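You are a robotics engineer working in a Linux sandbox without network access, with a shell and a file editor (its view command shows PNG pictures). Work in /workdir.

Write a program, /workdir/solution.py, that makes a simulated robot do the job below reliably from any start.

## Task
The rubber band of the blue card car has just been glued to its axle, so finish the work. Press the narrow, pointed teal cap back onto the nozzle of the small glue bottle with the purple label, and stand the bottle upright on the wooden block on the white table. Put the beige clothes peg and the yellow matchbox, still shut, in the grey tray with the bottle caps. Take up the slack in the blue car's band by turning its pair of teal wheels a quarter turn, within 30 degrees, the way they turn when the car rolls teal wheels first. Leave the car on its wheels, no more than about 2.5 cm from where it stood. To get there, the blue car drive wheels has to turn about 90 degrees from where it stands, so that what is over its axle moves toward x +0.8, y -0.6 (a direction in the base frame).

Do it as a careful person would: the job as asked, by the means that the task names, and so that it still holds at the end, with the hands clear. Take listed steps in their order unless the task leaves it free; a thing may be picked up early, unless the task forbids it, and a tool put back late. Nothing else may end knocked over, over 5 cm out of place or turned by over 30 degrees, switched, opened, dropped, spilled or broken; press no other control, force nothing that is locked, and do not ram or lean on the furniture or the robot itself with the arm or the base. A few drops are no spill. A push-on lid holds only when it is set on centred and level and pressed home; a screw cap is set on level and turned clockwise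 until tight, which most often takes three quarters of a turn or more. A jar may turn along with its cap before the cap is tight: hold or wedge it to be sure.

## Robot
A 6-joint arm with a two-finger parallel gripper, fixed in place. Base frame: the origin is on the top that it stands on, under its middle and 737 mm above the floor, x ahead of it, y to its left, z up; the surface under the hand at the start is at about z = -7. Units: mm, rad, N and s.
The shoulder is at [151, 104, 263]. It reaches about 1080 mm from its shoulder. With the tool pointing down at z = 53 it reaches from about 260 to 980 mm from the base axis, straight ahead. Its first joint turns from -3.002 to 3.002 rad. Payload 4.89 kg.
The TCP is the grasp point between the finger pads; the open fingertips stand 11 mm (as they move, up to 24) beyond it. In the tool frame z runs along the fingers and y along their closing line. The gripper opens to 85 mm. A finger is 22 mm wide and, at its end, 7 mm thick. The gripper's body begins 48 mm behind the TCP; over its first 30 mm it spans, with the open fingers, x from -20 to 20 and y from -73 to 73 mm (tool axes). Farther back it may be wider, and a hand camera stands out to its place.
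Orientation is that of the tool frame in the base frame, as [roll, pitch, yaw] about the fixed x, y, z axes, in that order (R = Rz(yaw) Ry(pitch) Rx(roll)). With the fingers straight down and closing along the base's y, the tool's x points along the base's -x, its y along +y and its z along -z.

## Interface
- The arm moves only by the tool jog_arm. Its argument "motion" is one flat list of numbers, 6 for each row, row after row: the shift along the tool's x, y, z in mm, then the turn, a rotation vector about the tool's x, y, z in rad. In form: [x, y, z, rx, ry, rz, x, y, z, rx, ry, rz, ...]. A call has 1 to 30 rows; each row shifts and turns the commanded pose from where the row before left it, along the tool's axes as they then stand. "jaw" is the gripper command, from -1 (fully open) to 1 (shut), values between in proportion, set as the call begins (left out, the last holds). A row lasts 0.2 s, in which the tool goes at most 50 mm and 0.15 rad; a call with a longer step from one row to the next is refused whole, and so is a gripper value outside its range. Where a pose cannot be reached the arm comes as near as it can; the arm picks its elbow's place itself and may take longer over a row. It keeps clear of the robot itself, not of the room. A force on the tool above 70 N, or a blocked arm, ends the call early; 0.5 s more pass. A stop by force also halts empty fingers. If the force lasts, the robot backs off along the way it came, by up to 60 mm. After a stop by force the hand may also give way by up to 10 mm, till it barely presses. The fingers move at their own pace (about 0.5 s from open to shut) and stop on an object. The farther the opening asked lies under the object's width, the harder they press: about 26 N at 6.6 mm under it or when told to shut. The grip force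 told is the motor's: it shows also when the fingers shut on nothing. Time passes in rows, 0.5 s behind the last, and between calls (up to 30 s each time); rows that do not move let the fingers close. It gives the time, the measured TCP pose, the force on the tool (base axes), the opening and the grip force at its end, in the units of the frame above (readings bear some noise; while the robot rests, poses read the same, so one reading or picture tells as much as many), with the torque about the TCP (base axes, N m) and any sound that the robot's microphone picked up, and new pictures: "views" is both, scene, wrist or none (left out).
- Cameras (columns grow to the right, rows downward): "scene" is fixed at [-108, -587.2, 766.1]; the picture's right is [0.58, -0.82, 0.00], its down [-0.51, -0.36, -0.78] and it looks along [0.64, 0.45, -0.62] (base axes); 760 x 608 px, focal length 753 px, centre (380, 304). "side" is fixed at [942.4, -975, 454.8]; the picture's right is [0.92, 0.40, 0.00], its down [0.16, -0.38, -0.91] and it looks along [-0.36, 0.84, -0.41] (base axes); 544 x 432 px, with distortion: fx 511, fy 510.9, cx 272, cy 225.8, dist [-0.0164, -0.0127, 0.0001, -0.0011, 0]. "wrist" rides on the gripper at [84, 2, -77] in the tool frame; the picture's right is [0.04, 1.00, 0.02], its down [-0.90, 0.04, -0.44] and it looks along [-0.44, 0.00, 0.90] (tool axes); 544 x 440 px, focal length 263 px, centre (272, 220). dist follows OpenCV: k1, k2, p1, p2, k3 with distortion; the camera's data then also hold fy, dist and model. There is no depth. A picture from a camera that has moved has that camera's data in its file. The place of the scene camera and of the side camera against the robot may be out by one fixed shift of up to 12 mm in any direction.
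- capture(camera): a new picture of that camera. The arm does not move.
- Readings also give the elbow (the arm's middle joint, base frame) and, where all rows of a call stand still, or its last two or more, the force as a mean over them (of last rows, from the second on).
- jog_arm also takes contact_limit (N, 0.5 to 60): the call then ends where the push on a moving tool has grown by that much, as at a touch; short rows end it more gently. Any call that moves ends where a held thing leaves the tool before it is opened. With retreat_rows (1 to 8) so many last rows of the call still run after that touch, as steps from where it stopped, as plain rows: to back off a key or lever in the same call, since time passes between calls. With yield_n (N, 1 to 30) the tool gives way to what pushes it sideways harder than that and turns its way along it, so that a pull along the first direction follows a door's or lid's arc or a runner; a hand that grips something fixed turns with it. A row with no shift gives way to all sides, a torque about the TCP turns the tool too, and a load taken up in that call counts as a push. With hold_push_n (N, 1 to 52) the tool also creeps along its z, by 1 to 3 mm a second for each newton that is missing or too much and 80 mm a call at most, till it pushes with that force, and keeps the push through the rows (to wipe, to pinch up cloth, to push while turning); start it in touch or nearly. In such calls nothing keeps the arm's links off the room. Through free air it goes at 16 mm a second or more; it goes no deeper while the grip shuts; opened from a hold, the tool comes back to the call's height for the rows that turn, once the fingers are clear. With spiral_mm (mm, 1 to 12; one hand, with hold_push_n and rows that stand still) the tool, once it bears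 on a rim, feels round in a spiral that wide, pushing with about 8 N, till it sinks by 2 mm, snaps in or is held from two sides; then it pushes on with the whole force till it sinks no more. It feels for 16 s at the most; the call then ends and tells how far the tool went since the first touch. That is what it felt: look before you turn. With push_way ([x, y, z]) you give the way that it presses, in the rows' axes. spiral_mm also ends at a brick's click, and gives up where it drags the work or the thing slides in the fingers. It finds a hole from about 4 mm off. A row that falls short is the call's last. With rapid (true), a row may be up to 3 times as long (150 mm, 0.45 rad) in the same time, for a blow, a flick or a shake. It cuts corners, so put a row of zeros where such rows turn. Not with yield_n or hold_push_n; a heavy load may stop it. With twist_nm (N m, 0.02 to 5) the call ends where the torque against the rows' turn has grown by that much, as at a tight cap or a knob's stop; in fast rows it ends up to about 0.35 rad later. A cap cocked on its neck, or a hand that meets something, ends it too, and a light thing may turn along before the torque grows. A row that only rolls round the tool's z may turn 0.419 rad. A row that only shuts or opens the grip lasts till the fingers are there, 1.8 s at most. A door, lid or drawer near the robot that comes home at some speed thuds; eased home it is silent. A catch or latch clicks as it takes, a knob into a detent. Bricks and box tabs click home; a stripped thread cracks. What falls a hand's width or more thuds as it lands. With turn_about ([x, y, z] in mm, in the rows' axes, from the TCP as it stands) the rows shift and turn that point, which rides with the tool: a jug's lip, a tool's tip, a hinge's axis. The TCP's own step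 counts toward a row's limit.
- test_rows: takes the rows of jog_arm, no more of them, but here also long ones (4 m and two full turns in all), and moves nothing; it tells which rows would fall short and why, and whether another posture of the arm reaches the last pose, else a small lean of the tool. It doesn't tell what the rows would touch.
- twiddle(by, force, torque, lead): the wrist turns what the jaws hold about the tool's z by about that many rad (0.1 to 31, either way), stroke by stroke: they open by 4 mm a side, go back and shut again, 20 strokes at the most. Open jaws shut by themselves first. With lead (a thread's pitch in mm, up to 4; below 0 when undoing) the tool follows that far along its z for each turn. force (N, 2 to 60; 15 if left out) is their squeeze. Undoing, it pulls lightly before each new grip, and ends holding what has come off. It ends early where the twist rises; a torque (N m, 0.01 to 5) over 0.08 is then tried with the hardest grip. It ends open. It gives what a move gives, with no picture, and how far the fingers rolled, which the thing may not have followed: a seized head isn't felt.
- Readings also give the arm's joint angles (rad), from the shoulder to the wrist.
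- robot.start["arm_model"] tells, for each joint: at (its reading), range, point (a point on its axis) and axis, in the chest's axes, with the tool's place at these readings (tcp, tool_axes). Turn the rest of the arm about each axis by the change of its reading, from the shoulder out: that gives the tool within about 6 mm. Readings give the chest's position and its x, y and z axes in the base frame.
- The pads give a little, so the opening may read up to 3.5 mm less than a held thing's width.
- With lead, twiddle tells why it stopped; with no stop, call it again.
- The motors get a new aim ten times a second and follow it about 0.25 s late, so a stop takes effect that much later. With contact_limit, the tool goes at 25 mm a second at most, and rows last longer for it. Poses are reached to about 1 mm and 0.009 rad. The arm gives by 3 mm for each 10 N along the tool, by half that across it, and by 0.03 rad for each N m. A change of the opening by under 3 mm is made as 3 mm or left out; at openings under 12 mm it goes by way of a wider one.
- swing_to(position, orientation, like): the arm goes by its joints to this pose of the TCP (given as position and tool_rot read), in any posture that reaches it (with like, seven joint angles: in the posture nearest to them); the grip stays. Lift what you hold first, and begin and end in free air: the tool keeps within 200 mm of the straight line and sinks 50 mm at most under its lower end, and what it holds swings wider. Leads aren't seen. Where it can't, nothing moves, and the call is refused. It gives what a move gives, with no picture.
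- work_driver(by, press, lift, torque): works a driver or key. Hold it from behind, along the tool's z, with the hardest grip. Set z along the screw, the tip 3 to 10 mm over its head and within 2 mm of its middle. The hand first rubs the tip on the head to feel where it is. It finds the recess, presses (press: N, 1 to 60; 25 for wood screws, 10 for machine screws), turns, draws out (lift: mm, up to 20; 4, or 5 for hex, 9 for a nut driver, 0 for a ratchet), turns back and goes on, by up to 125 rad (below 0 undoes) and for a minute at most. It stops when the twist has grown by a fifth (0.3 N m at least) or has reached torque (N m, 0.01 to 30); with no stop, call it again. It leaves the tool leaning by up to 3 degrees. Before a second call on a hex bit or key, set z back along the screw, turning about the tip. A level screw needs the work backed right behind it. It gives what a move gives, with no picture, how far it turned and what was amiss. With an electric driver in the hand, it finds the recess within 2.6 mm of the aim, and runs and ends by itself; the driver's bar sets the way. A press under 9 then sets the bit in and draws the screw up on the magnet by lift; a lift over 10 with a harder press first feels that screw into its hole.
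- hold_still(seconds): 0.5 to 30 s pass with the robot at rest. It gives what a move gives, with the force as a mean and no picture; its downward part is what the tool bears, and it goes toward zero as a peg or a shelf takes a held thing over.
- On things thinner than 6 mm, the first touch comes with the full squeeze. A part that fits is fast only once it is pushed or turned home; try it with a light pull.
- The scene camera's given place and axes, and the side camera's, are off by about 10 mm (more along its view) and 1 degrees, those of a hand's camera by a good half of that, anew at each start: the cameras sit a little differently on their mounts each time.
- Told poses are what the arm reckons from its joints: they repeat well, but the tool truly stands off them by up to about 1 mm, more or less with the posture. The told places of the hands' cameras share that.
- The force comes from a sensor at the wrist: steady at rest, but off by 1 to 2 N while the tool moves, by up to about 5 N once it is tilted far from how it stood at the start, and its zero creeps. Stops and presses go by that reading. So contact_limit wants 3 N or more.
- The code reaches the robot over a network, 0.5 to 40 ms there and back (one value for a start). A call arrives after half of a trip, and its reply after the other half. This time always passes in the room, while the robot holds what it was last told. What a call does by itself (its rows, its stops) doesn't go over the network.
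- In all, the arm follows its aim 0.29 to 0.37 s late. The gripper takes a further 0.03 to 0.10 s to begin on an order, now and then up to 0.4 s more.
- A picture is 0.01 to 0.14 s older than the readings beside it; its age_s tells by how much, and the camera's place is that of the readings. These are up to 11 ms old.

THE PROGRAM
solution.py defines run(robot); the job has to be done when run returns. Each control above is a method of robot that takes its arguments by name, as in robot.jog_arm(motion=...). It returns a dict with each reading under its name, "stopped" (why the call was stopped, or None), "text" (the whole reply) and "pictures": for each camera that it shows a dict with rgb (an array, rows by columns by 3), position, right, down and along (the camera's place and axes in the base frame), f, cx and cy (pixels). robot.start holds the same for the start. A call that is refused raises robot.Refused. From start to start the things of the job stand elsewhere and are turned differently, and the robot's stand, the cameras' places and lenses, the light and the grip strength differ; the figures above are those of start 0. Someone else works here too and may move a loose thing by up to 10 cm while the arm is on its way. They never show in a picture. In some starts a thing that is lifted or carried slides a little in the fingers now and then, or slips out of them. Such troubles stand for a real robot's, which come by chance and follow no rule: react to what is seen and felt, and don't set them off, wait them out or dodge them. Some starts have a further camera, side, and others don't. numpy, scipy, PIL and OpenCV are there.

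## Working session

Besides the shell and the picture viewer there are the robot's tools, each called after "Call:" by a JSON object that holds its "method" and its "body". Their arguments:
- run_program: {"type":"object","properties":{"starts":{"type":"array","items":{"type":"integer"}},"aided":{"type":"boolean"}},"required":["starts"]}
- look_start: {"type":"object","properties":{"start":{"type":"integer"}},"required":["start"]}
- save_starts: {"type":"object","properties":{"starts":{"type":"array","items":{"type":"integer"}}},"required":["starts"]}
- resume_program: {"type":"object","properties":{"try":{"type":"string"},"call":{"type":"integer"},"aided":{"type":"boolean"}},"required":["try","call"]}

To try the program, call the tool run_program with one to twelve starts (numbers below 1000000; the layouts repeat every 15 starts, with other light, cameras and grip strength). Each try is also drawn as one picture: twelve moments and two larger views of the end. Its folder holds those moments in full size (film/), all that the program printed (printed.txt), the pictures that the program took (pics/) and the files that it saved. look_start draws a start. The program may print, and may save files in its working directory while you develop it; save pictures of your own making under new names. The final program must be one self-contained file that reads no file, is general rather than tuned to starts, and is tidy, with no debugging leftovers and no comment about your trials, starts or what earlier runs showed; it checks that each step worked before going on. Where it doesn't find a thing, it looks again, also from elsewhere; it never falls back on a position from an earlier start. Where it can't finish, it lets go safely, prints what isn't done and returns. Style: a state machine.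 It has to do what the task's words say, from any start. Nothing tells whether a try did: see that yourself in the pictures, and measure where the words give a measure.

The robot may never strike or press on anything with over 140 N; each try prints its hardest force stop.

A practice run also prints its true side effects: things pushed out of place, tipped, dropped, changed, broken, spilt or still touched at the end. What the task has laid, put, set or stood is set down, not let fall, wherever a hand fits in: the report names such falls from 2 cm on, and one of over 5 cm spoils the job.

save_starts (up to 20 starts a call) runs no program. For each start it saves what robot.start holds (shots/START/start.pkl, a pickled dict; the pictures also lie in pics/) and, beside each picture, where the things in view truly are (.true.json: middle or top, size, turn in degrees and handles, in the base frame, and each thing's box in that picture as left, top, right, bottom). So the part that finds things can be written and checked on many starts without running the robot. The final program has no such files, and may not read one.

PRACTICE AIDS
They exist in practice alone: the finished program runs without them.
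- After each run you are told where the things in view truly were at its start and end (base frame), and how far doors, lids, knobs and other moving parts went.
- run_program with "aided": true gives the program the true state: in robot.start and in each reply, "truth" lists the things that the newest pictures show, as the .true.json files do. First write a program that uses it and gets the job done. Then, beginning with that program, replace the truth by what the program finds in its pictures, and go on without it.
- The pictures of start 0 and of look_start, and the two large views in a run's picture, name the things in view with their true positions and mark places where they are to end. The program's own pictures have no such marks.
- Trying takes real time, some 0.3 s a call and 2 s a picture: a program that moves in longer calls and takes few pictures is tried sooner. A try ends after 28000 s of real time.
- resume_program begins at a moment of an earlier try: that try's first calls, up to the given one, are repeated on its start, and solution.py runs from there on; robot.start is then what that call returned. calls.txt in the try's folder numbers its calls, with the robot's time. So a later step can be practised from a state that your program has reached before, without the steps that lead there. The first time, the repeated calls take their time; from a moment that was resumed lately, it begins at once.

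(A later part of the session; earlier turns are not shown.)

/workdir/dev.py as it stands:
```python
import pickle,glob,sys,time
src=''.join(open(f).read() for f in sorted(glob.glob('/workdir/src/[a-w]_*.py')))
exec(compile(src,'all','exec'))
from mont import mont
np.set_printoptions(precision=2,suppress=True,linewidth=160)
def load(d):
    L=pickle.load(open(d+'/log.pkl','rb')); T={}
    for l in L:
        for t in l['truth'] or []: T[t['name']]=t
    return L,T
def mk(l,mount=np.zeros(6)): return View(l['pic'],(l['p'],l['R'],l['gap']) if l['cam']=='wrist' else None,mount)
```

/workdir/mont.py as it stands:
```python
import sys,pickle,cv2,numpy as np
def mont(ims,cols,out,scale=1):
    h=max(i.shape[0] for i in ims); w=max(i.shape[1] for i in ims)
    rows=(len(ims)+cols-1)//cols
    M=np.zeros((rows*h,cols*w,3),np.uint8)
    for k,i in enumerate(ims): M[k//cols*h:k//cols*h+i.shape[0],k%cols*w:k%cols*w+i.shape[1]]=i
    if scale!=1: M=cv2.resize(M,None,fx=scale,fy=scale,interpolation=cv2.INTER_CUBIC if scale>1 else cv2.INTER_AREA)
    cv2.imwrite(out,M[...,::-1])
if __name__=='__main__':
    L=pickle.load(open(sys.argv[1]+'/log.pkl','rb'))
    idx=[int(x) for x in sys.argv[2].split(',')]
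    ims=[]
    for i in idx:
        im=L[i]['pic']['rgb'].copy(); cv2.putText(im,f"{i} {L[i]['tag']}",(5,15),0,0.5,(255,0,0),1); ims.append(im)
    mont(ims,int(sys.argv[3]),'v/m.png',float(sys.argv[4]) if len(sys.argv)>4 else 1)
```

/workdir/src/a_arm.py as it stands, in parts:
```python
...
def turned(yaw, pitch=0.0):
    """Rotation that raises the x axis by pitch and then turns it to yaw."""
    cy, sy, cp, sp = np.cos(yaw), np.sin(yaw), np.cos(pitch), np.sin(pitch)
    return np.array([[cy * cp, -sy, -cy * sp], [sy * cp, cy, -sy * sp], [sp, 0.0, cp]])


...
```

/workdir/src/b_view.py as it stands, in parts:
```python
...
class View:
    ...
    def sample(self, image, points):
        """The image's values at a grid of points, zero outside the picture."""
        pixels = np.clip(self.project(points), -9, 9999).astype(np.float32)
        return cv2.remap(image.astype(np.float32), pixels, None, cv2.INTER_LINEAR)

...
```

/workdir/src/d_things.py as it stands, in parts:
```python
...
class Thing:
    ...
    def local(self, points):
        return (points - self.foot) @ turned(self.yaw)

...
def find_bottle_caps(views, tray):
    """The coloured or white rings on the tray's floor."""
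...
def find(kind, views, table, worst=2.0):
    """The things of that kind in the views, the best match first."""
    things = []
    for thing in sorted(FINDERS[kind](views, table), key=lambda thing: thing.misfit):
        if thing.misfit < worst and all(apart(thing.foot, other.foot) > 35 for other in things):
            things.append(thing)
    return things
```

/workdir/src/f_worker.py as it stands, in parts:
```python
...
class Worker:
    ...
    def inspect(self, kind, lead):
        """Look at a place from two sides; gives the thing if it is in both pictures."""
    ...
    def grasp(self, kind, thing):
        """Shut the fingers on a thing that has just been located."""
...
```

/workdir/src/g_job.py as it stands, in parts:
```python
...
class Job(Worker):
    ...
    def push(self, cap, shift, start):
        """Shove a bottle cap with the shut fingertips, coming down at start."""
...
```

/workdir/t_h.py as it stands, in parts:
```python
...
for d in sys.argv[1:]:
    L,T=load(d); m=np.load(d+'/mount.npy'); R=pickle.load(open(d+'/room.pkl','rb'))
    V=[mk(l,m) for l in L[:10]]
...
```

Call:
{"method": "run_program", "body": {"starts": [31,32,34,35,36,37], "aided": true}}

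```text
start 31: the program ran to its end; ended at 115 s after 70 calls; force stops 0; side effects: none; picture: runs/012_start31/film.png
truly, at the start (base frame, mm): instant glue bottle middle [329.0, -340.0, 29.0], turned -114.0 degrees; wooden block top top [505.0, -427.0, 18.0], turned -37.0 degrees; beige clothes peg middle [533.0, -129.0, 2.0], turned -169.0 degrees; cap tray middle [323.0, 388.0, 7.0], turned 117.0 degrees; matchbox middle [711.0, -437.0, 4.0], turned 16.0 degrees; blue car drive wheels middle [449.0, -111.0, 11.0], turned to 0.0 degrees (shut 0.0, open 360.0); wooden block middle [505.0, -427.0, 7.0], turned -43.0 degrees; instant glue cap middle [323.0, -243.0, 11.0], turned -95.0 degrees; matchstick middle [468.0, -297.0, -2.0], turned -67.0 degrees; matchstick middle [589.0, -310.0, -2.0], turned -99.0 degrees
truly, at the end (base frame, mm): instant glue bottle middle [329.0, -340.0, 29.0], turned -114.0 degrees; wooden block top top [505.0, -427.0, 18.0], turned -37.0 degrees; beige clothes peg middle [533.0, -129.0, 2.0], turned -169.0 degrees; cap tray middle [323.0, 388.0, 7.0], turned 117.0 degrees; matchbox middle [711.0, -437.0, 4.0], turned 16.0 degrees; blue car drive wheels middle [449.0, -111.0, 11.0], turned to 0.0 degrees (shut 0.0, open 360.0); rubber band car middle [419.0, -87.0, 13.0], turned -43.0 degrees; rubber band middle [437.0, -96.0, 13.0]; blue car front wheels middle [390.0, -62.0, 11.0], turned to 0.0 degrees (shut 0.0, open 360.0); jaw of the beige clothes peg middle [529.0, -121.0, 2.0], turned to -0.0 degrees (shut 0.0, open 20.0); instant glue cap middle [323.0, -243.0, 11.0], turned -95.0 degrees; matchstick middle [540.0, -223.0, -2.0], turned -43.0 degrees; pierced orange bottle cap middle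 [403.0, 112.0, 3.0], turned -45.0 degrees; wheel and axle middle [331.0, 117.0, 28.0], turned -43.0 degrees; matchstick middle [468.0, -297.0, -2.0], turned -67.0 degrees; matchstick end middle [475.0, -314.0, -2.0], turned -67.0 degrees
truly, parts that move: blue car drive wheels turns from 0 (shut) to 360 (open) degrees: 0 at the start, 0 to 0 on the way, 0 at the end; blue car front wheels turns from 0 (shut) to 360 (open) degrees: 0 at the start, 0 to 0 on the way, 0 at the end; jaw of the beige clothes peg turns from 0 (shut) to 20 (open) degrees: -0 at the start, -0 to -0 on the way, -0 at the end
#24 Could not survey the table: the arm did not get where it was sent
#49 Could not survey the table: the arm did not get where it was sent
solution.py:391: RuntimeWarning: Mean of empty slice.
  edge = steepest_rise(outward, face[(onward > end - 5) & (onward < end - 1.5)].mean(0))
  ret = um.true_divide(
Traceback (most recent call last):
  File "solution.py", line 1664, in run
    try: job.run()
         ~~~~~~~^^
  File "solution.py", line 1355, in run
    state = steps[state]()
  File "solution.py", line 1635, in g
    try: r=f(self,*a,**k)
           ~^^^^^^^^^^^^^
  File "solution.py", line 1380, in survey
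    self.mount = calibrate_mount(views, match_marks(views, self.hub, -4.0))
                 ~~~~~~~~~~~~~~~^^^^^^^^^^^^^^^^^^^^^^^^^^^^^^^^^^^^^^^^^^^
  File "solution.py", line 422, in calibrate_mount
    mount = least_squares(errors, mount, args=(tips,), x_scale=spread, loss="cauchy", f_scale=tolerance).x
            ~~~~~~~~~~~~~^^^^^^^^^^^^^^^^^^^^^^^^^^^^^^^^^^^^^^^^^^^^^^^^^^^^^^^^^^^^^^^^^^^^^^^^^^^^^^^
ValueError: Residuals are not finite in the initial point.

#70 cpu 9 pics 30

start 32: the program ran to its end; ended at 592 s after 303 calls; force stops 0; side effects: none; picture: runs/012_start32/film.png
truly, at the start (base frame, mm): instant glue bottle middle [330.0, -398.0, 26.0], turned 92.0 degrees; wooden block top top [631.0, -528.0, 14.0], turned -36.0 degrees; beige clothes peg middle [620.0, -383.0, -2.0], turned 19.0 degrees; cap tray middle [487.0, 292.0, 3.0], turned -37.0 degrees; matchbox middle [655.0, -252.0, 1.0], turned 122.0 degrees; blue car drive wheels middle [572.0, -209.0, 7.0], turned to -0.0 degrees (shut 0.0, open 360.0); pierced green bottle cap middle [566.0, 70.0, -1.0], turned 15.0 degrees; wheel and axle middle [490.0, 77.0, 25.0], turned -12.0 degrees; bottle cap middle [514.0, 236.0, 3.0], turned 123.0 degrees; short card strip middle [462.0, 167.0, -6.0], turned -1.0 degrees; pierced orange bottle cap middle [546.0, 17.0, -1.0], turned -89.0 degrees; bottle cap middle [555.0, 281.0, 3.0], turned -117.0 degrees; wheel and axle middle [452.0, 22.0, 25.0], turned -42.0 degrees; short card strip middle [410.0, 150.0, -6.0], turned -77.0 degrees; reed sleeve middle [413.0, 86.0, -4.0], turned -102.0 degrees; bottle cap middle [470.0, 275.0, 3.0], turned 83.0 degrees
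truly, at the end (base frame, mm): instant glue bottle middle [630.0, -526.0, 46.0], turned 115.0 degrees; wooden block top top [631.0, -528.0, 14.0], turned -36.0 degrees; beige clothes peg middle [455.0, 313.0, 2.0], turned 47.0 degrees; cap tray middle [488.0, 292.0, 3.0], turned -37.0 degrees; matchbox middle [508.0, 272.0, 5.0], turned -134.0 degrees; blue car drive wheels middle [589.0, -224.0, 7.0], turned to 94.1 degrees (shut 0.0, open 360.0); rubber band car middle [558.0, -199.0, 9.0], turned -42.0 degrees; rubber band middle [576.0, -209.0, 10.0]; blue car front wheels middle [528.0, -174.0, 8.0], turned to 88.6 degrees (shut 0.0, open 360.0); pierced orange bottle cap middle [546.0, 17.0, -1.0], turned -89.0 degrees; rubber band middle [795.0, -208.0, -6.0]; wheel and axle middle [452.0, 22.0, 25.0], turned -42.0 degrees; matchstick middle [664.0, -423.0, -5.0], turned 0.0 degrees; matchstick middle [768.0, -359.0, -5.0], turned -62.0 degrees; matchstick middle [660.0, -443.0, -5.0], turned -27.0 degrees; pierced green bottle cap middle [566.0, 70.0, -1.0], turned 15.0 degrees
truly, parts that move: blue car drive wheels turns from 0 (shut) to 360 (open) degrees: -0 at the start, -0 to 94.1 on the way, 94.1 at the end; blue car front wheels turns from 0 (shut) to 360 (open) degrees: -0 at the start, -0 to 88.8 on the way, 88.6 at the end; matchbox tray slides from 0 (shut) to 41 (open) mm: 0 at the start, 0 to 0 on the way, 0 at the end; jaw of the beige clothes peg turns from 0 (shut) to 20 (open) degrees: -0 at the start, -0 to -0 on the way, -0 at the end; yellow car front wheels turns from 0 (shut) to 360 (open) degrees: -0 at the start, -0 to -0 on the way, -0 at the end; glue gun trigger slides from 0 (shut) to 10 (open) mm: -0 at the start, -0 to -0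 on the way, -0 at the end; yellow car drive wheels turns from 0 (shut) to 360 (open) degrees: -0 at the start, -0 to -0 on the way, -0 at the end; glue gun switch slides from 0 (shut) to 12 (open) mm: 0 at the start, 0 to 0 on the way, 0 at the end
#228 Could not put the matchbox in the tray: the tray is nowhere to be seen
#254 Could not put the matchbox in the tray: a pose is out of reach
#279 Could not put the matchbox in the tray: a pose is out of reach
#303 Not done: put the matchbox in the tray
#303 cpu 97 pics 101

start 34: the program ran to its end; ended at 523 s after 250 calls; force stops 0; side effects: none; picture: runs/012_start34/film.png
truly, at the start (base frame, mm): instant glue bottle middle [694.0, 131.0, 27.0], turned -143.0 degrees; wooden block top top [891.0, 183.0, 15.0], turned 12.0 degrees; beige clothes peg middle [877.0, 504.0, -4.0], turned 99.0 degrees; cap tray middle [182.0, 666.0, 2.0], turned -171.0 degrees; matchbox middle [675.0, 346.0, -1.0], turned 1.0 degrees; blue car drive wheels middle [575.0, 376.0, 6.0], turned to 0.0 degrees (shut 0.0, open 360.0); pierced orange bottle cap middle [358.0, 510.0, -3.0], turned -43.0 degrees; blue car front wheels middle [487.0, 362.0, 7.0], turned to 0.0 degrees (shut 0.0, open 360.0); wheel and axle middle [287.0, 449.0, 26.0], turned 6.0 degrees; rubber band car middle [531.0, 369.0, 9.0], turned 6.0 degrees; pierced green bottle cap middle [347.0, 586.0, -3.0], turned 82.0 degrees; wheel and axle middle [269.0, 523.0, 26.0], turned 36.0 degrees; rubber band middle [553.0, 377.0, 9.0]; card offcut middle [231.0, 386.0, -8.0], turned 19.0 degrees; reed sleeve middle [206.0, 433.0, -6.0], turned 150.0 degrees; reed sleeve middle [203.0, 464.0, -6.0], turned -175.0 degrees
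truly, at the end (base frame, mm): instant glue bottle middle [889.0, 183.0, 51.0], turned -140.0 degrees; wooden block top top [891.0, 183.0, 15.0], turned 12.0 degrees; beige clothes peg middle [225.0, 662.0, 0.0], turned 180.0 degrees; cap tray middle [182.0, 666.0, 2.0], turned -171.0 degrees; matchbox middle [147.0, 659.0, 3.0], turned -163.0 degrees; blue car drive wheels middle [596.0, 377.0, 6.0], turned to 79.3 degrees (shut 0.0, open 360.0); rubber band car middle [552.0, 370.0, 9.0], turned 6.0 degrees; rubber band middle [574.0, 379.0, 9.0]; blue car front wheels middle [509.0, 364.0, 7.0], turned to 74.7 degrees (shut 0.0, open 360.0); matchstick middle [761.0, 348.0, -8.0], turned -1.0 degrees; pierced orange bottle cap middle [358.0, 510.0, -3.0], turned -43.0 degrees; matchstick end middle [783.0, 348.0, -8.0], turned -1.0 degrees; matchstick middle [772.0, 270.0, -8.0], turned 25.0 degrees; wheel and axle middle [287.0, 449.0, 26.0], turned 6.0 degrees; rubber band middle [744.0, 566.0, -8.0]; matchstick end middle [792.0, 279.0, -8.0], turned 25.0 degrees
truly, parts that move: blue car drive wheels turns from 0 (shut) to 360 (open) degrees: 0 at the start, -0.1 to 79.9 on the way, 79.3 at the end; blue car front wheels turns from 0 (shut) to 360 (open) degrees: 0 at the start, -0.2 to 75.3 on the way, 74.7 at the end; matchbox tray slides from 0 (shut) to 47 (open) mm: 0 at the start, 0 to 0 on the way, 0 at the end; jaw of the beige clothes peg turns from 0 (shut) to 20 (open) degrees: -0 at the start, -0 to 8.1 on the way, -0 at the end; yellow car front wheels turns from 0 (shut) to 360 (open) degrees: -0 at the start, -0 to -0 on the way, -0 at the end; yellow car drive wheels turns from 0 (shut) to 360 (open) degrees: -0 at the start, -0 to -0 on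 the way, -0 at the end; glue gun trigger slides from 0 (shut) to 12 (open) mm: -0 at the start, -0 to -0 on the way, -0 at the end
#167 Could not put the peg in the tray: the peg has moved
#250 The job is done.
#250 cpu 86 pics 63

start 35: the program ran to its end; ended at 818 s after 447 calls; force stops 0; side effects: none; picture: runs/012_start35/film.png
truly, at the start (base frame, mm): instant glue bottle middle [661.0, -112.0, 31.0], turned 93.0 degrees; wooden block top top [801.0, -35.0, 20.0], turned 1.0 degrees; beige clothes peg middle [751.0, 49.0, 5.0], turned -174.0 degrees; cap tray middle [194.0, 519.0, 9.0], turned -14.0 degrees; matchbox middle [964.0, 144.0, 7.0], turned -43.0 degrees; blue car drive wheels middle [565.0, 179.0, 13.0], turned to 0.0 degrees (shut 0.0, open 360.0); rubber band middle [546.0, 183.0, 16.0]; rubber band car middle [526.0, 180.0, 15.0], turned -5.0 degrees; instant glue cap middle [536.0, -6.0, 13.0], turned -4.0 degrees; blue car front wheels middle [488.0, 181.0, 14.0], turned to 0.0 degrees (shut 0.0, open 360.0); matchstick middle [718.0, 145.0, 1.0], turned 49.0 degrees; matchstick middle [731.0, 136.0, 1.0], turned -6.0 degrees; jaw of the beige clothes peg middle [747.0, 58.0, 5.0], turned to -0.0 degrees (shut 0.0, open 20.0); matchstick middle [762.0, 193.0, 1.0], turned -43.0 degrees; wooden block middle [801.0, -35.0, 10.0], turned -5.0 degrees; rubber band middle [738.0, 313.0, 0.0]
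truly, at the end (base frame, mm): instant glue bottle middle [801.0, -35.0, 52.0], turned 111.0 degrees; wooden block top top [802.0, -35.0, 20.0], turned 1.0 degrees; beige clothes peg middle [168.0, 533.0, 8.0], turned -112.0 degrees; cap tray middle [194.0, 520.0, 9.0], turned -14.0 degrees; matchbox middle [231.0, 516.0, 10.0], turned 114.0 degrees; blue car drive wheels middle [585.0, 177.0, 13.0], turned to 90.8 degrees (shut 0.0, open 360.0); rubber band car middle [547.0, 178.0, 15.0], turned -5.0 degrees; rubber band middle [567.0, 181.0, 16.0]; blue car front wheels middle [509.0, 179.0, 14.0], turned to 85.6 degrees (shut 0.0, open 360.0); matchstick middle [718.0, 145.0, 1.0], turned 49.0 degrees; matchstick middle [731.0, 136.0, 1.0], turned -6.0 degrees; pierced orange bottle cap middle [408.0, 333.0, 5.0], turned 42.0 degrees; matchstick middle [762.0, 193.0, 1.0], turned -43.0 degrees; rubber band middle [738.0, 313.0, 0.0]; wheel and axle middle [332.0, 286.0, 30.0], turned -5.0 degrees; pierced green bottle cap middle [386.0, 390.0, 5.0], turned 21.0 degrees
truly, parts that move: blue car drive wheels turns from 0 (shut) to 360 (open) degrees: 0 at the start, 0 to 91.1 on the way, 90.8 at the end; blue car front wheels turns from 0 (shut) to 360 (open) degrees: 0 at the start, 0 to 85.9 on the way, 85.6 at the end; jaw of the beige clothes peg turns from 0 (shut) to 20 (open) degrees: -0 at the start, -0 to 0.6 on the way, -0 at the end; matchbox tray slides from 0 (shut) to 41 (open) mm: 0 at the start, 0 to 0 on the way, 0 at the end; yellow car front wheels turns from 0 (shut) to 360 (open) degrees: -0 at the start, -0 to -0 on the way, -0 at the end; yellow car drive wheels turns from 0 (shut) to 360 (open) degrees: -0 at the start, -0 to -0 on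 the way, -0 at the end; glue gun switch slides from 0 (shut) to 12 (open) mm: 0 at the start, 0 to 0 on the way, 0 at the end; glue gun trigger slides from 0 (shut) to 10 (open) mm: -0 at the start, -0 to -0 on the way, -0 at the end
#50 Could not set the cap on the nozzle: a move was stopped: stopped in row 8: the held thing left the tool; the commanded pose is now the measured one
#200 Could not put the peg in the tray: a move was stopped: stopped in row 18: the held thing left the tool; the commanded pose is now the measured one
#278 Could not put the matchbox in the tray: the arm did not get where it was sent
#282 Could not let go: the arm did not get where it was sent
#286 Could not let go: the arm did not get where it was sent
#290 Could not let go: the arm did not get where it was sent
#332 Could not put the matchbox in the tray: the arm did not get where it was sent
#336 Could not let go: the arm did not get where it was sent
#340 Could not let go: the arm did not get where it was sent
#344 Could not let go: the arm did not get where it was sent
#411 Could not put the matchbox in the tray: the arm did not get where it was sent
#415 Could not let go: the arm did not get where it was sent
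#419 Could not let go: the arm did not get where it was sent
#423 Could not let go: the arm did not get where it was sent
#447 Not done: put the matchbox in the tray
#447 cpu 115 pics 132

start 36: the program ran to its end; ended at 473 s after 237 calls; force stops 0; side effects: none; picture: runs/012_start36/film.png
truly, at the start (base frame, mm): instant glue bottle middle [466.0, -95.0, 28.0], turned -95.0 degrees; wooden block top top [805.0, -6.0, 16.0], turned 2.0 degrees; beige clothes peg middle [856.0, 406.0, -2.0], turned 60.0 degrees; cap tray middle [79.0, 580.0, 3.0], turned 172.0 degrees; matchbox middle [988.0, 147.0, 1.0], turned -138.0 degrees; blue car drive wheels middle [538.0, 231.0, 8.0], turned to 0.0 degrees (shut 0.0, open 360.0); rubber band car middle [494.0, 231.0, 10.0], turned -4.0 degrees; blue car front wheels middle [452.0, 232.0, 9.0], turned to 0.0 degrees (shut 0.0, open 360.0); rubber band middle [517.0, 235.0, 11.0]; pierced orange bottle cap middle [348.0, 407.0, -1.0], turned -28.0 degrees; wheel and axle middle [276.0, 349.0, 27.0], turned -4.0 degrees; instant glue cap middle [518.0, 23.0, 8.0], turned -52.0 degrees; pierced green bottle cap middle [351.0, 473.0, -1.0], turned -14.0 degrees; wheel and axle middle [271.0, 422.0, 27.0], turned 26.0 degrees; reed sleeve middle [196.0, 348.0, -4.0], turned 94.0 degrees; rubber band middle [731.0, 383.0, -6.0]
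truly, at the end (base frame, mm): instant glue bottle middle [804.0, -5.0, 51.0], turned -78.0 degrees; wooden block top top [805.0, -6.0, 16.0], turned 2.0 degrees; beige clothes peg middle [119.0, 567.0, 2.0], turned 164.0 degrees; cap tray middle [79.0, 580.0, 3.0], turned 172.0 degrees; matchbox middle [46.0, 585.0, 5.0], turned -1.0 degrees; blue car drive wheels middle [558.0, 229.0, 8.0], turned to 80.9 degrees (shut 0.0, open 360.0); rubber band car middle [515.0, 229.0, 10.0], turned -4.0 degrees; rubber band middle [537.0, 233.0, 11.0]; blue car front wheels middle [473.0, 230.0, 9.0], turned to 76.8 degrees (shut 0.0, open 360.0); matchstick middle [708.0, 227.0, -6.0], turned 35.0 degrees; matchstick middle [690.0, 136.0, -6.0], turned -10.0 degrees; pierced orange bottle cap middle [348.0, 407.0, -1.0], turned -28.0 degrees; matchstick middle [763.0, 176.0, -6.0], turned -85.0 degrees; rubber band middle [731.0, 383.0, -6.0]; matchstick end middle [765.0, 155.0, -6.0], turned -85.0 degrees; wheel and axle middle [276.0, 349.0, 27.0], turned -4.0 degrees
truly, parts that move: blue car drive wheels turns from 0 (shut) to 360 (open) degrees: 0 at the start, 0 to 81.7 on the way, 80.9 at the end; blue car front wheels turns from 0 (shut) to 360 (open) degrees: 0 at the start, 0 to 77 on the way, 76.8 at the end; matchbox tray slides from 0 (shut) to 46 (open) mm: 0 at the start, 0 to 0 on the way, 0 at the end; jaw of the beige clothes peg turns from 0 (shut) to 20 (open) degrees: -0 at the start, -0 to 2.3 on the way, -0 at the end; glue gun switch slides from 0 (shut) to 13 (open) mm: 0 at the start, 0 to 0 on the way, 0 at the end; glue gun trigger slides from 0 (shut) to 11 (open) mm: -0 at the start, -0 to -0 on the way, -0 at the end; yellow car drive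 wheels turns from 0 (shut) to 360 (open) degrees: -0 at the start, -0 to -0 on the way, -0 at the end; yellow car front wheels turns from 0 (shut) to 360 (open) degrees: -0 at the start, -0 to -0 on the way, -0 at the end
#237 The job is done.
#237 cpu 70 pics 56

start 37: the program ran to its end; ended at 559 s after 262 calls; force stops 0; side effects: none; picture: runs/012_start37/film.png
truly, at the start (base frame, mm): instant glue bottle middle [526.0, 106.0, 35.0], turned -11.0 degrees; wooden block top top [890.0, 42.0, 23.0], turned 5.0 degrees; beige clothes peg middle [923.0, 136.0, 5.0], turned -117.0 degrees; cap tray middle [238.0, 614.0, 10.0], turned 158.0 degrees; matchbox middle [851.0, 293.0, 7.0], turned 89.0 degrees; blue car drive wheels middle [609.0, 267.0, 15.0], turned to -0.0 degrees (shut 0.0, open 360.0); instant glue cap middle [592.0, 55.0, 15.0], turned -38.0 degrees
truly, at the end (base frame, mm): instant glue bottle middle [890.0, 42.0, 58.0], turned -17.0 degrees; wooden block top top [890.0, 42.0, 23.0], turned 5.0 degrees; beige clothes peg middle [201.0, 623.0, 7.0], turned 60.0 degrees; cap tray middle [238.0, 614.0, 10.0], turned 158.0 degrees; matchbox middle [269.0, 599.0, 12.0], turned 105.0 degrees; blue car drive wheels middle [630.0, 267.0, 15.0], turned to 80.0 degrees (shut 0.0, open 360.0); rubber band car middle [587.0, 266.0, 17.0], turned -1.0 degrees; rubber band middle [609.0, 271.0, 17.0]; blue car front wheels middle [544.0, 264.0, 16.0], turned to 75.5 degrees (shut 0.0, open 360.0); matchstick middle [781.0, 229.0, 1.0], turned 1.0 degrees; matchstick middle [793.0, 199.0, 1.0], turned -68.0 degrees; matchstick end middle [801.0, 180.0, 1.0], turned -68.0 degrees; pierced orange bottle cap middle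 [407.0, 430.0, 6.0], turned -7.0 degrees; rubber band middle [796.0, 430.0, 0.0]; wheel and axle middle [340.0, 373.0, 34.0], turned -1.0 degrees; matchstick middle [815.0, 140.0, 1.0], turned -7.0 degrees
truly, parts that move: blue car drive wheels turns from 0 (shut) to 360 (open) degrees: -0 at the start, -0 to 80.3 on the way, 80 at the end; blue car front wheels turns from 0 (shut) to 360 (open) degrees: -0 at the start, -0 to 75.7 on the way, 75.5 at the end; matchbox tray slides from 0 (shut) to 46 (open) mm: 0 at the start, 0 to 0 on the way, 0 at the end; jaw of the beige clothes peg turns from 0 (shut) to 20 (open) degrees: -0 at the start, -0 to -0 on the way, -0 at the end; yellow car front wheels turns from 0 (shut) to 360 (open) degrees: -0 at the start, -0 to -0 on the way, -0 at the end; glue gun switch slides from 0 (shut) to 14 (open) mm: 0 at the start, 0 to 0 on the way, 0 at the end
#149 Could not put the peg in the tray: a move was stopped: stopped in row 17: the held thing left the tool; the commanded pose is now the measured one
#176 Could not put the peg in the tray: the peg did not come to rest where it should
#262 The job is done.
#262 cpu 104 pics 66
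```

```bash
cd /workdir && cat > tr.sh <<'E'
#!/bin/sh
grep -v "inspect(tray.*T(\| grasp(\|^position\|^tool_rot\|^ft_force\|^moment\|^finger_gap\|^grasp_force\|^chest\|^joints allow\|^elbow\| push(\|inspect(block.*T(" runs/$1/trace.txt | cut -c1-${2:-150}
E
chmod +x tr.sh; ./tr.sh 012_start31 200| head -16; echo; ./tr.sh 012_start32 | head -50
```

```text
[0 #0] survey()
MOVE P([326.8  -4.2  65.3] y-31 p0.00) P([333.   -4.4  76.1] y-31 p0.00) t: 40.5
joint angles: [-0.527, 0.021, 0.0, 2.787, 2.81, 1.573, 0.009]
out of reach, approached as far as the arm can: row 1 (row 1: the arm would meet the robot's body; short by 12.0 mm and 0.0 rad)
Could not survey the table: the arm did not get where it was sent
[40 #24] let_go()
[43 #25] survey()
MOVE P([329.8   1.8  65.3] y-29 p0.00) P([333.2   2.1  72. ] y-29 p-0.00) t: 83.4
joint angles: [-0.51, 0.044, 0.0, 2.789, 2.831, 1.566, 0.003]
out of reach, approached as far as the arm can: row 1 (row 1: the arm would meet the robot's body; short by 8.0 mm and 0.0 rad)
Could not survey the table: the arm did not get where it was sent
[83 #49] let_go()
[86 #50] survey()
Traceback (most recent call last):
  File "solution.py", line 1664, in run
    try: job.run()

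[0 #0] survey()
  [45|10] touch_down(P([ 615.5 -102.4   20.3] y-24 p0.00)) -> -2.40 at [ 616.2 -101.7   17.9] F[-0.4 -0.4  0.6] g0.0 
  [47|10] feel_table() -> -6.40
[69 #28] seat_cap()
  [93|16] inspect(bottle, [ 353.9 -391.3   -6.4]) -> T([ 328.8 -399.4   -6.2] y0 s0.906 m1.03 w19.9)
  [100|18] inspect(cap, [ 437.1 -358.3   -6.4]) -> T([ 437.4 -358.    -6.4] y0 s0.900 m0.79 w14.4)
  [100|18] plan_grasp -> (P([ 437.4 -358.    21.7] y-60 p-0.00), 34.40, 14.40)
  [122|20] touch_down(P([ 328.6 -398.9   60.2] y-72 p0.00)) -> 5.71 at [ 328.9 -399.4   65.9] F[-0.4 -0.5  0.6] g15.3 
[131|20] touch_down(P([ 328.8 -399.4   88.8] y-72 p0.00)) -> -2.13 at [ 329.4 -400.3   86.7] F[ 0.  -0.1  0.6] g0.0 
[146|20] press_cap() -> State.STAND_BOTTLE at [ 328.9 -400.   126.3] F[-0.3 -0.4  0.2] g0.0 ['heard: snap']
[146 #71] stand_bottle()
  [161|24] inspect(bottle, [ 328.8 -399.4   -6.2]) -> T([ 329.5 -399.8   -6.2] y0 s0.935 m0.86 w20.6)
  [161|24] plan_grasp -> (P([ 329.5 -399.8   31.8] y-75 p-0.00), 40.57, 20.57)
  [181|26] touch_down(P([ 631.1 -527.8   52.2] y-53 p-0.00)) -> 0.58 at [ 631.5 -528.1   52.8] F[-0.2 -0.5  0.6] g20.4 
[185 #94] stand_bottle()
  [198|30] inspect(bottle, [ 631.4 -527.9   14.6]) -> T([ 630.2 -527.1   16.7] y0 s0.868 m1.12 w19.1)
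[198 #102] stow(peg)
  [208|32] spot_in_tray(L(matchbox g34.5)) -> ([510.1 273.6  -2.4], 0.78, -1.70)
  [258|34] spot_in_tray(L(matchbox g34.3)) -> ([514.9 273.   -2.4], 1.58, 9.50)
  [275|36] inspect(peg, [ 637.1 -376.7   -6.4]) -> T([ 621.6 -386.8   -6.5] y18 s0.883 m0.98 w12.8)
  [275|36] plan_grasp -> (P([ 626.4 -385.2   20.4] y18 p-0.00), 30.81, 12.81)
  [285|37] spot_in_tray(L(peg g14.1)) -> ([457.9 310.5  -2.4], 0.80, 3.10)
  [305|38] touch_down(P([461.3 314.   25.1] y46 p-0.00)) -> -0.17 at [461.9 314.5  24.9] F[-0.1 -0.7  0.4] g14.1 
[307 #156] stow(peg)
[313 #160] stow(matchbox)
  [319|42] spot_in_tray(L(matchbox g34.3)) -> ([506.3 271.8  -2.4], 0.80, 6.09)
  [334|44] inspect(matchbox, [ 654.1 -251.8   -6.4]) -> T([ 655.6 -251.5   -6.5] y123 s0.921 m1.02 w34.1)
  [334|44] plan_grasp -> (P([ 655.6 -251.5   19.5] y-57 p-0.00), 52.09, 34.09)
  [344|45] spot_in_tray(L(matchbox g34.8)) -> ([507.8 271.8  -2.4], 0.80, 6.69)
  [360|46] touch_down(P([507.8 271.8  24. ] y46 p0.00)) -> -0.23 at [507.8 272.3  23.8] F[-0.8 -0.5  0.9] g34.8 
[363 #184] stow(matchbox)
  [368|48] inspect(tray, [487.3 291.8  -6.4]) -> None
  [380|52] inspect(tray, [ 597.2 -152.3   -6.4]) -> None
  [419|64] inspect(tray, [1063.7 -362.3   -6.4]) -> None
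Could not put the matchbox in the tray: the tray is nowhere to be seen
[443 #228] let_go()
[445 #229] stow(matchbox)
  [460|74] inspect(tray, [514.4 284.1  -6.4]) -> None
  [468|76] inspect(tray, [ 576.7 -163.    -6.4]) -> None
  [476|78] inspect(tray, [1060.3 -377.8   -6.4]) -> None
  [493|82] inspect(tray, [ 511.9 -215.1   -6.4]) -> None
  [499|84] inspect(tray, [ 579.9 -214.    -6.4]) -> None
Could not put the matchbox in the tray: a pose is out of reach
[499 #254] let_go()
[501 #255] stow(matchbox)
  [513|86] inspect(tray, [514.4 284.1  -6.4]) -> None
  [522|88] inspect(tray, [ 576.7 -163.    -6.4]) -> None
  [529|90] inspect(tray, [1060.3 -377.8   -6.4]) -> None
  [544|94] inspect(tray, [487.5 290.9  -6.4]) -> None
  [553|96] inspect(tray, [ 579.9 -214.    -6.4]) -> None
```

```bash
cd /workdir && ./tr.sh 012_start35 170| head -64
```

```text
[0 #0] survey()
  [44|10] touch_down(P([529.6 287.6  20.3] y17 p0.00)) -> 4.30 at [529.3 287.5  24.6] F[-0.2  0.3  0.8] g0.0 
  [46|10] feel_table() -> 0.30
[66 #28] seat_cap()
  [87|16] inspect(bottle, [ 667.8 -117.4    0.3]) -> T([ 660.9 -112.1    0.6] y0 s0.933 m0.91 w20.5)
  [94|18] inspect(cap, [536.5  -5.8   0.3]) -> T([536.   -5.1   0.2] y0 s0.903 m0.74 w14.4)
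  [94|18] plan_grasp -> (P([536.   -5.1  28.3] y-15 p-0.00), 34.45, 14.45)
MOVE P([655.  -38.9  56.8] y-23 p0.00) P([654.8 -38.3  55.9] y-23 p-0.00) t: 107.9
joint angles: [-0.29, 0.613, 0.0, 1.881, 2.492, 1.574, 0.113]
stopped in row 8: the held thing left the tool; the commanded pose is now the measured one
Could not set the cap on the nozzle: a move was stopped: stopped in row 8: the held thing left the tool; the commanded pose is now the measured one
[108 #50] let_go()
[112 #52] seat_cap()
  [126|23] inspect(bottle, [ 660.9 -112.1    0.6]) -> T([ 661.1 -111.8    0.7] y0 s0.945 m0.97 w20.8)
  [132|25] inspect(cap, [654.7 -38.3   0.3]) -> T([615.7 -17.4   0.3] y168 s0.889 m0.91 FALLEN w14.2)
  [139|27] inspect(cap, [615.7 -17.4   0.3]) -> T([616.  -17.5   0.3] y167 s0.888 m0.89 FALLEN w14.2)
  [139|27] plan_grasp -> (P([603.6 -14.5  29.2] y-13 p0.42), 32.21, 14.21)
  [149 #76] set_aside()
    [159|28] touch_down(P([445.8  53.2  25.5] y-44 p-1.15)) -> -0.02 at [446.1  52.8  25.5] F[-2.3  3.1  0.5] g13.1 
  [170|30] inspect(cap, [430.4  67.8   0.3]) -> T([431.6  66.3   0.2] y0 s0.892 m0.81 w14.3)
  [170|30] plan_grasp -> (P([431.6  66.3  28.3] y-15 p-0.00), 34.27, 14.27)
  [198|32] touch_down(P([ 661.4 -111.9   69.7] y-23 p-0.00)) -> 2.28 at [ 661.8 -112.3   72. ] F[ 0.2 -1.2  0.5] g15.2 
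[207|32] touch_down(P([ 661.1 -111.8   93.8] y-24 p0.00)) -> -1.88 at [ 661.9 -112.1   91.9] F[ 0.4 -0.8  0.6] g0.0 
[224|32] press_cap() -> State.STAND_BOTTLE at [ 661.2 -111.5  131.4] F[ 0.3 -0.6  0.2] g0.0 ['heard: snap']
[224 #120] stand_bottle()
  [238|36] inspect(bottle, [ 661.1 -111.8    0.7]) -> T([ 659.6 -111.6    0.7] y0 s0.937 m1.01 w20.6)
  [238|36] plan_grasp -> (P([ 659.6 -111.6   38.6] y-30 p-0.00), 40.62, 20.62)
  [259|38] touch_down(P([800.9 -33.8  58.1] y-13 p-0.00)) -> 0.78 at [801.7 -33.9  58.9] F[-0.3  0.2 -0.3] g20.0 
[262 #144] stand_bottle()
  [276|42] inspect(bottle, [801.6 -33.9  21.2]) -> T([801.1 -34.4  22.4] y0 s0.895 m0.87 w19.7)
[276 #152] stow(peg)
  [287|44] spot_in_tray(L(matchbox g33.7)) -> ([221.5 511.8   4.3], 1.20, -1.70)
  [340|46] spot_in_tray(L(matchbox g33.7)) -> ([221.8 511.    4.3], 1.20, 6.50)
  [356|48] inspect(peg, [759.   50.6   0.3]) -> T([750.4  54.5   0.3] y-174 s0.962 m0.67 w14.0)
  [356|48] plan_grasp -> (P([745.4  53.9  27.1] y-5 p-0.00), 36.70, 13.95)
  [369|49] spot_in_tray(L(peg g15.2)) -> ([161.8 532.    4.3], 1.20, 1.50)
MOVE P([160.1 527.7  57.5] y69 p0.00) P([577.2 456.   55.5] y67 p-0.00) t: 377.5
joint angles: [0.527, 0.764, 0.0, 1.573, 2.337, 1.573, -0.637]
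stopped in row 18: the held thing left the tool; the commanded pose is now the measured one
Could not put the peg in the tray: a move was stopped: stopped in row 18: the held thing left the tool; the commanded pose is now the measured one
[378 #200] let_go()
[381 #202] stow(peg)
  [388|51] spot_in_tray(L(matchbox g33.7)) -> ([221.7 511.2   4.3], 1.20, 6.50)
  [401|53] inspect(peg, [577.1 455.9   0.3]) -> T([632.9 422.1   0.3] y-143 s0.957 m0.63 w13.9)
  [408|55] inspect(peg, [632.9 422.1   0.3]) -> T([632.8 422.2   0.2] y-143 s0.962 m0.65 w14.0)
  [408|55] plan_grasp -> (P([628.8 419.2  27.1] y37 p-0.00), 31.95, 13.95)
  [420|56] spot_in_tray(L(peg g15.2)) -> ([163.2 533.7   4.3], 1.20, 2.50)
  [436|57] touch_down(P([161.4 528.8  31.6] y69 p0.01)) -> 0.23 at [161.5 528.8  31.8] F[ 0.4 -1.1  0.7] g15.2 
[438 #230] stow(peg)
[443 #234] stow(matchbox)
  [449|61] spot_in_tray(L(matchbox g33.7)) -> ([236.  517.7   4.3], 1.47, 8.89)
  [466|63] inspect(matchbox, [976.5 141.    0.3]) -> T([964.1 145.6   0. ] y136 s0.920 m1.06 w34.0)
  [466|63] plan_grasp -> (P([964.1 145.6  26. ] y-44 p-0.00), 52.05, 34.05)
  [477|64] spot_in_tray(L(matchbox g34.5)) -> ([230.  514.7   4.3], 1.99, 8.89)
  [496|65] touch_down(P([230.1 514.5  30.2] y114 p-0.01)) -> 1.83 at [230.6 514.8  32. ] F[ 0.2 -0.6  0.4] g34.0 
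[499 #260] stow(matchbox)
  [504|67] inspect(tray, [193.  518.2   0.3]) -> None
  [515|71] inspect(tray, [546.4 219.    0.3]) -> None
MOVE P([-144.1  108.6  187. ] y19 p0.55) P([-55.4 352.6 186.8] y72 p0.34) t: 527.1
joint angles: [1.595, -0.164, 0.0, 2.601, 2.758, 1.684, 0.326]
out of reach, approached as far as the arm can: row 1 (row 1: the arm would meet the robot's body; short by 32.0 mm and 0.122 rad)
Could not put the matchbox in the tray: the arm did not get where it was sent
[527 #278] let_go()
MOVE P([-55.4 352.6 196.8] y72 p0.34) P([-55.4 352.6 186.8] y72 p0.34) t: 530.4
```

```bash
cd /workdir && ./tr.sh 012_start37 170| sed -n 17,48p; cat > trays.py <<'E'
from dev import *
ims=[]
for d in sys.argv[1:]:
    L,T=load(d); m=np.load(d+'/mount.npy'); R=pickle.load(open(d+'/room.pkl','rb'))
    idx=[i for i,l in enumerate(L) if l['tag']=='check tray']
    if not idx: continue
    first=[i for i,l in enumerate(L) if l['tag']=='tray'][:2]
    tr=find('tray',[mk(L[i],m) for i in first],R['table'])[0]
    v=mk(L[min(idx[-1]+2,len(L)-1)],m)
    g=np.stack([*np.meshgrid(np.arange(-125,125,.6),-np.arange(-90,90,.6)),np.full((300,417),12.)],-1)@turned(tr.yaw).T+tr.foot
    im=np.clip(v.sample(v.balanced,g)*210,0,255).astype(np.uint8); cv2.putText(im,d[5:],(5,15),0,0.5,(255,0,0),1); ims.append(im)
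mont(ims,3,'v/t.png',1)
E
python3 trays.py runs/012_*
```

```text
[202 #101] stow(peg)
  [213|32] spot_in_tray(L(matchbox g38.5)) -> ([267.3 599.    2.7], 1.05, -1.50)
  [269|34] spot_in_tray(L(matchbox g38.5)) -> ([267.1 598.5   2.7], 1.05, 7.30)
  [290|36] inspect(peg, [918.8 143.5  -1.3]) -> T([918.7 138.6  -1.3] y-116 s1.053 m0.58 w15.3)
  [290|36] plan_grasp -> (P([916.5 134.1  25.6] y-116 p-0.00), 33.27, 15.27)
  [304|37] spot_in_tray(L(peg g16.4)) -> ([205.6 624.    2.7], 2.62, 4.50)
MOVE P([201.5 626.4  55.7] y150 p0.00) P([648.2 407.1  52.5] y-41 p0.01) t: 314.1
joint angles: [0.421, 0.813, 0.0, 1.487, 2.307, 1.581, 1.141]
stopped in row 17: the held thing left the tool; the commanded pose is now the measured one
Could not put the peg in the tray: a move was stopped: stopped in row 17: the held thing left the tool; the commanded pose is now the measured one
[314 #149] let_go()
[318 #151] stow(peg)
  [326|39] spot_in_tray(L(matchbox g38.5)) -> ([267.5 598.9   2.7], 1.05, 7.30)
  [342|41] inspect(peg, [648.2 407.1  -1.3]) -> T([706.5 398.7  -1.3] y93 s1.053 m0.91 w10.5)
  [349|43] inspect(peg, [706.5 398.7  -1.3]) -> T([706.2 399.1  -1.3] y94 s1.055 m0.84 w10.6)
  [349|43] plan_grasp -> (P([705.9 404.1  25.6] y94 p-0.00), 28.55, 10.55)
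  [360|44] spot_in_tray(L(peg g10.8)) -> ([183.5 616.9   2.7], 3.14, 10.29)
  [376|45] touch_down(P([178.4 616.9  29.6] y-180 p0.01)) -> 13.87 at [179.1 616.7  43.5] F[-0.5 -0.9  0.7] g10.4 
Could not put the peg in the tray: the peg did not come to rest where it should
[376 #176] let_go()
  [379 #178] set_aside()
    [392|45] touch_down(P([528.2 538.4  25.6] y-180 p0.01)) -> 2.77 at [528.6 538.3  28.4] F[-0.5 -0.7  0.4] g10.4 
[394 #184] stow(peg)
  [402|47] spot_in_tray(L(matchbox g38.5)) -> ([267.1 598.9   2.7], 1.84, 7.70)
  [418|49] inspect(peg, [533.7 538.3   1.5]) -> T([533.9 538.3  -1.3] y-0 s1.039 m0.69 w10.4)
  [418|49] plan_grasp -> (P([538.9 538.3  25.6] y-0 p-0.00), 28.39, 10.39)
  [430|50] spot_in_tray(L(peg g10.8)) -> ([201.1 621.4   2.7], 1.05, 5.89)
  [445|51] touch_down(P([203.5 625.5  29.4] y60 p0.00)) -> 0.10 at [202.9 625.7  29.5] F[-0.6 -0.1  0.6] g10.8 
[448 #207] stow(peg)
[453 #211] stow(matchbox)
  [459|55] spot_in_tray(L(matchbox g38.5)) -> ([267.6 598.6   2.7], 1.83, 7.49)
  [478|57] inspect(matchbox, [849.9 289.1  -1.3]) -> T([849.9 293.1  -1.4] y89 s1.045 m0.67 w38.7)Traceback (most recent call last):
  File "/workdir/trays.py", line 12, in <module>
    mont(ims,3,'v/t.png',1)
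    ~~~~^^^^^^^^^^^^^^^^^^^
  File "/workdir/mont.py", line 3, in mont
    h=max(i.shape[0] for i in ims); w=max(i.shape[1] for i in ims)
ValueError: max() iterable argument is empty
```

View /workdir/v/t.png

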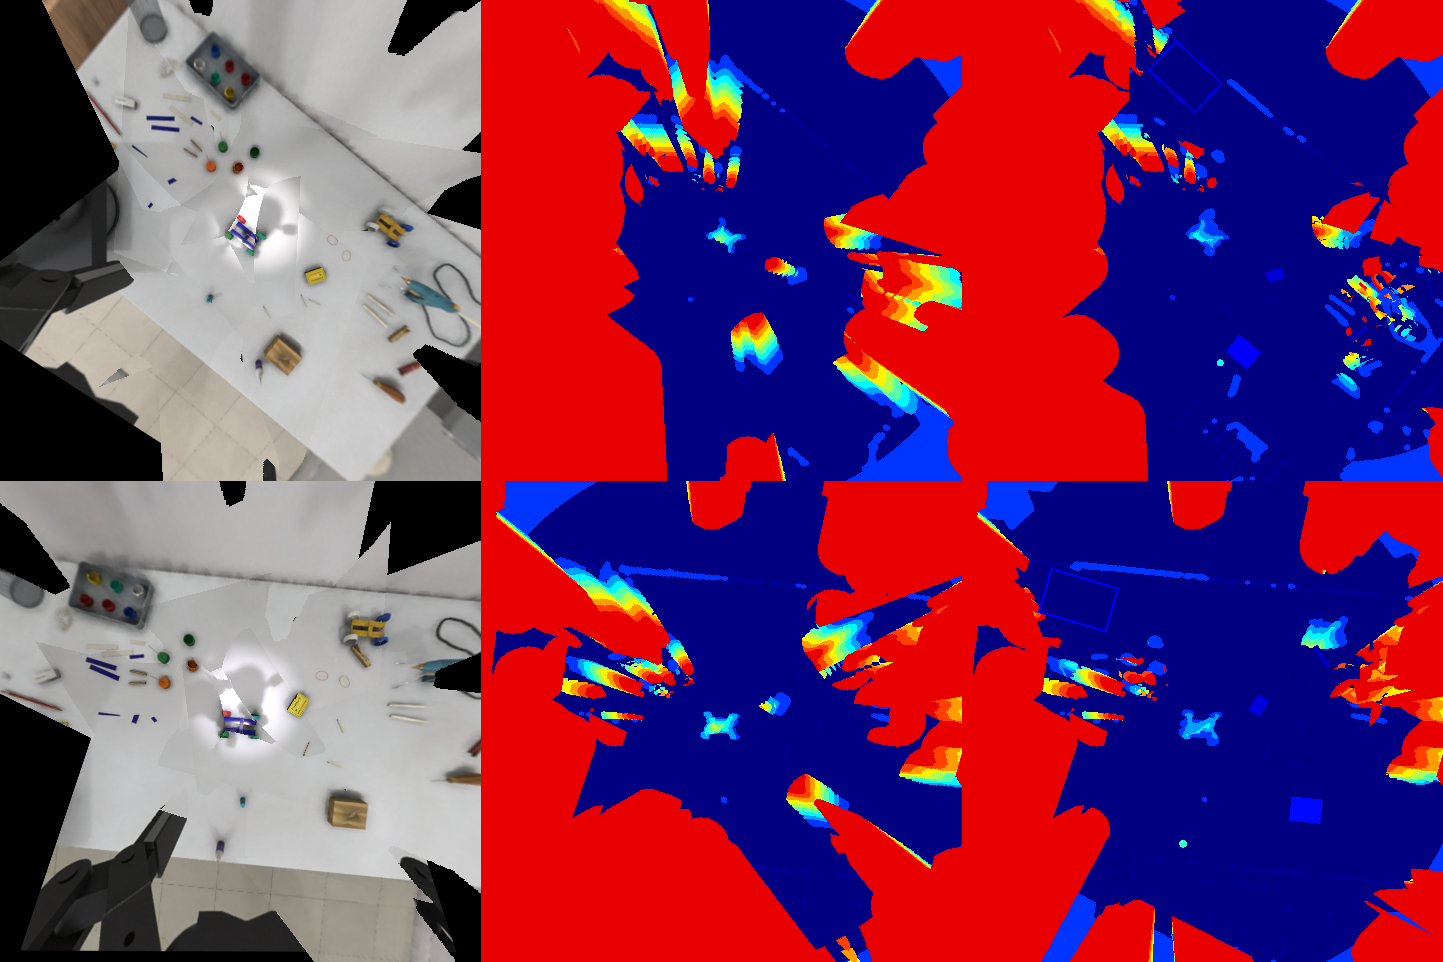

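```bash
cd /workdir && cat > trays.py <<'E'
from dev import *
# trays.py run:idx ...   (idx = second of the pair, default last tray pair)
ims=[]
for a in sys.argv[1:]:
    d,_,i=a.partition(':'); d=d if d.startswith('runs') else 'runs/'+d
    L,T=load(d); m=np.load(d+'/mount.npy'); R=pickle.load(open(d+'/room.pkl','rb'))
    idx=[k for k,l in enumerate(L) if l['tag']=='tray']
    if not idx: continue
    i=int(i) if i else idx[-1]
    V=[mk(L[k],m) for k in (i-1,i)]
    F=find('tray',V,R['table']); tr=(F or find('tray',[mk(L[k],m) for k in idx[:2]],R['table']))[0]
    g=np.stack([*np.meshgrid(np.arange(-125,125,.6),-np.arange(-90,90,.6)),np.full((300,417),14.)],-1)@turned(tr.yaw).T+tr.foot
    im=np.clip(V[1].sample(V[1].balanced,g)*210,0,255).astype(np.uint8); cv2.putText(im,a[-14:]+('' if F else ' NOT FOUND'),(5,15),0,0.5,(255,0,0),1)
    for c in find_bottle_caps(V,tr):
        p=tr.local(c.foot); cv2.circle(im,(int((p[0]+125)/.6),int((90-p[1])/.6)),3,(255,0,255),-1)
    ims.append(im)
mont(ims,3,'v/t.png',1)
E
python3 trays.py 012_start32:47 012_start35:66 012_start37:38 012_start34 012_start36 012_start37
```

```text
(no output)
```

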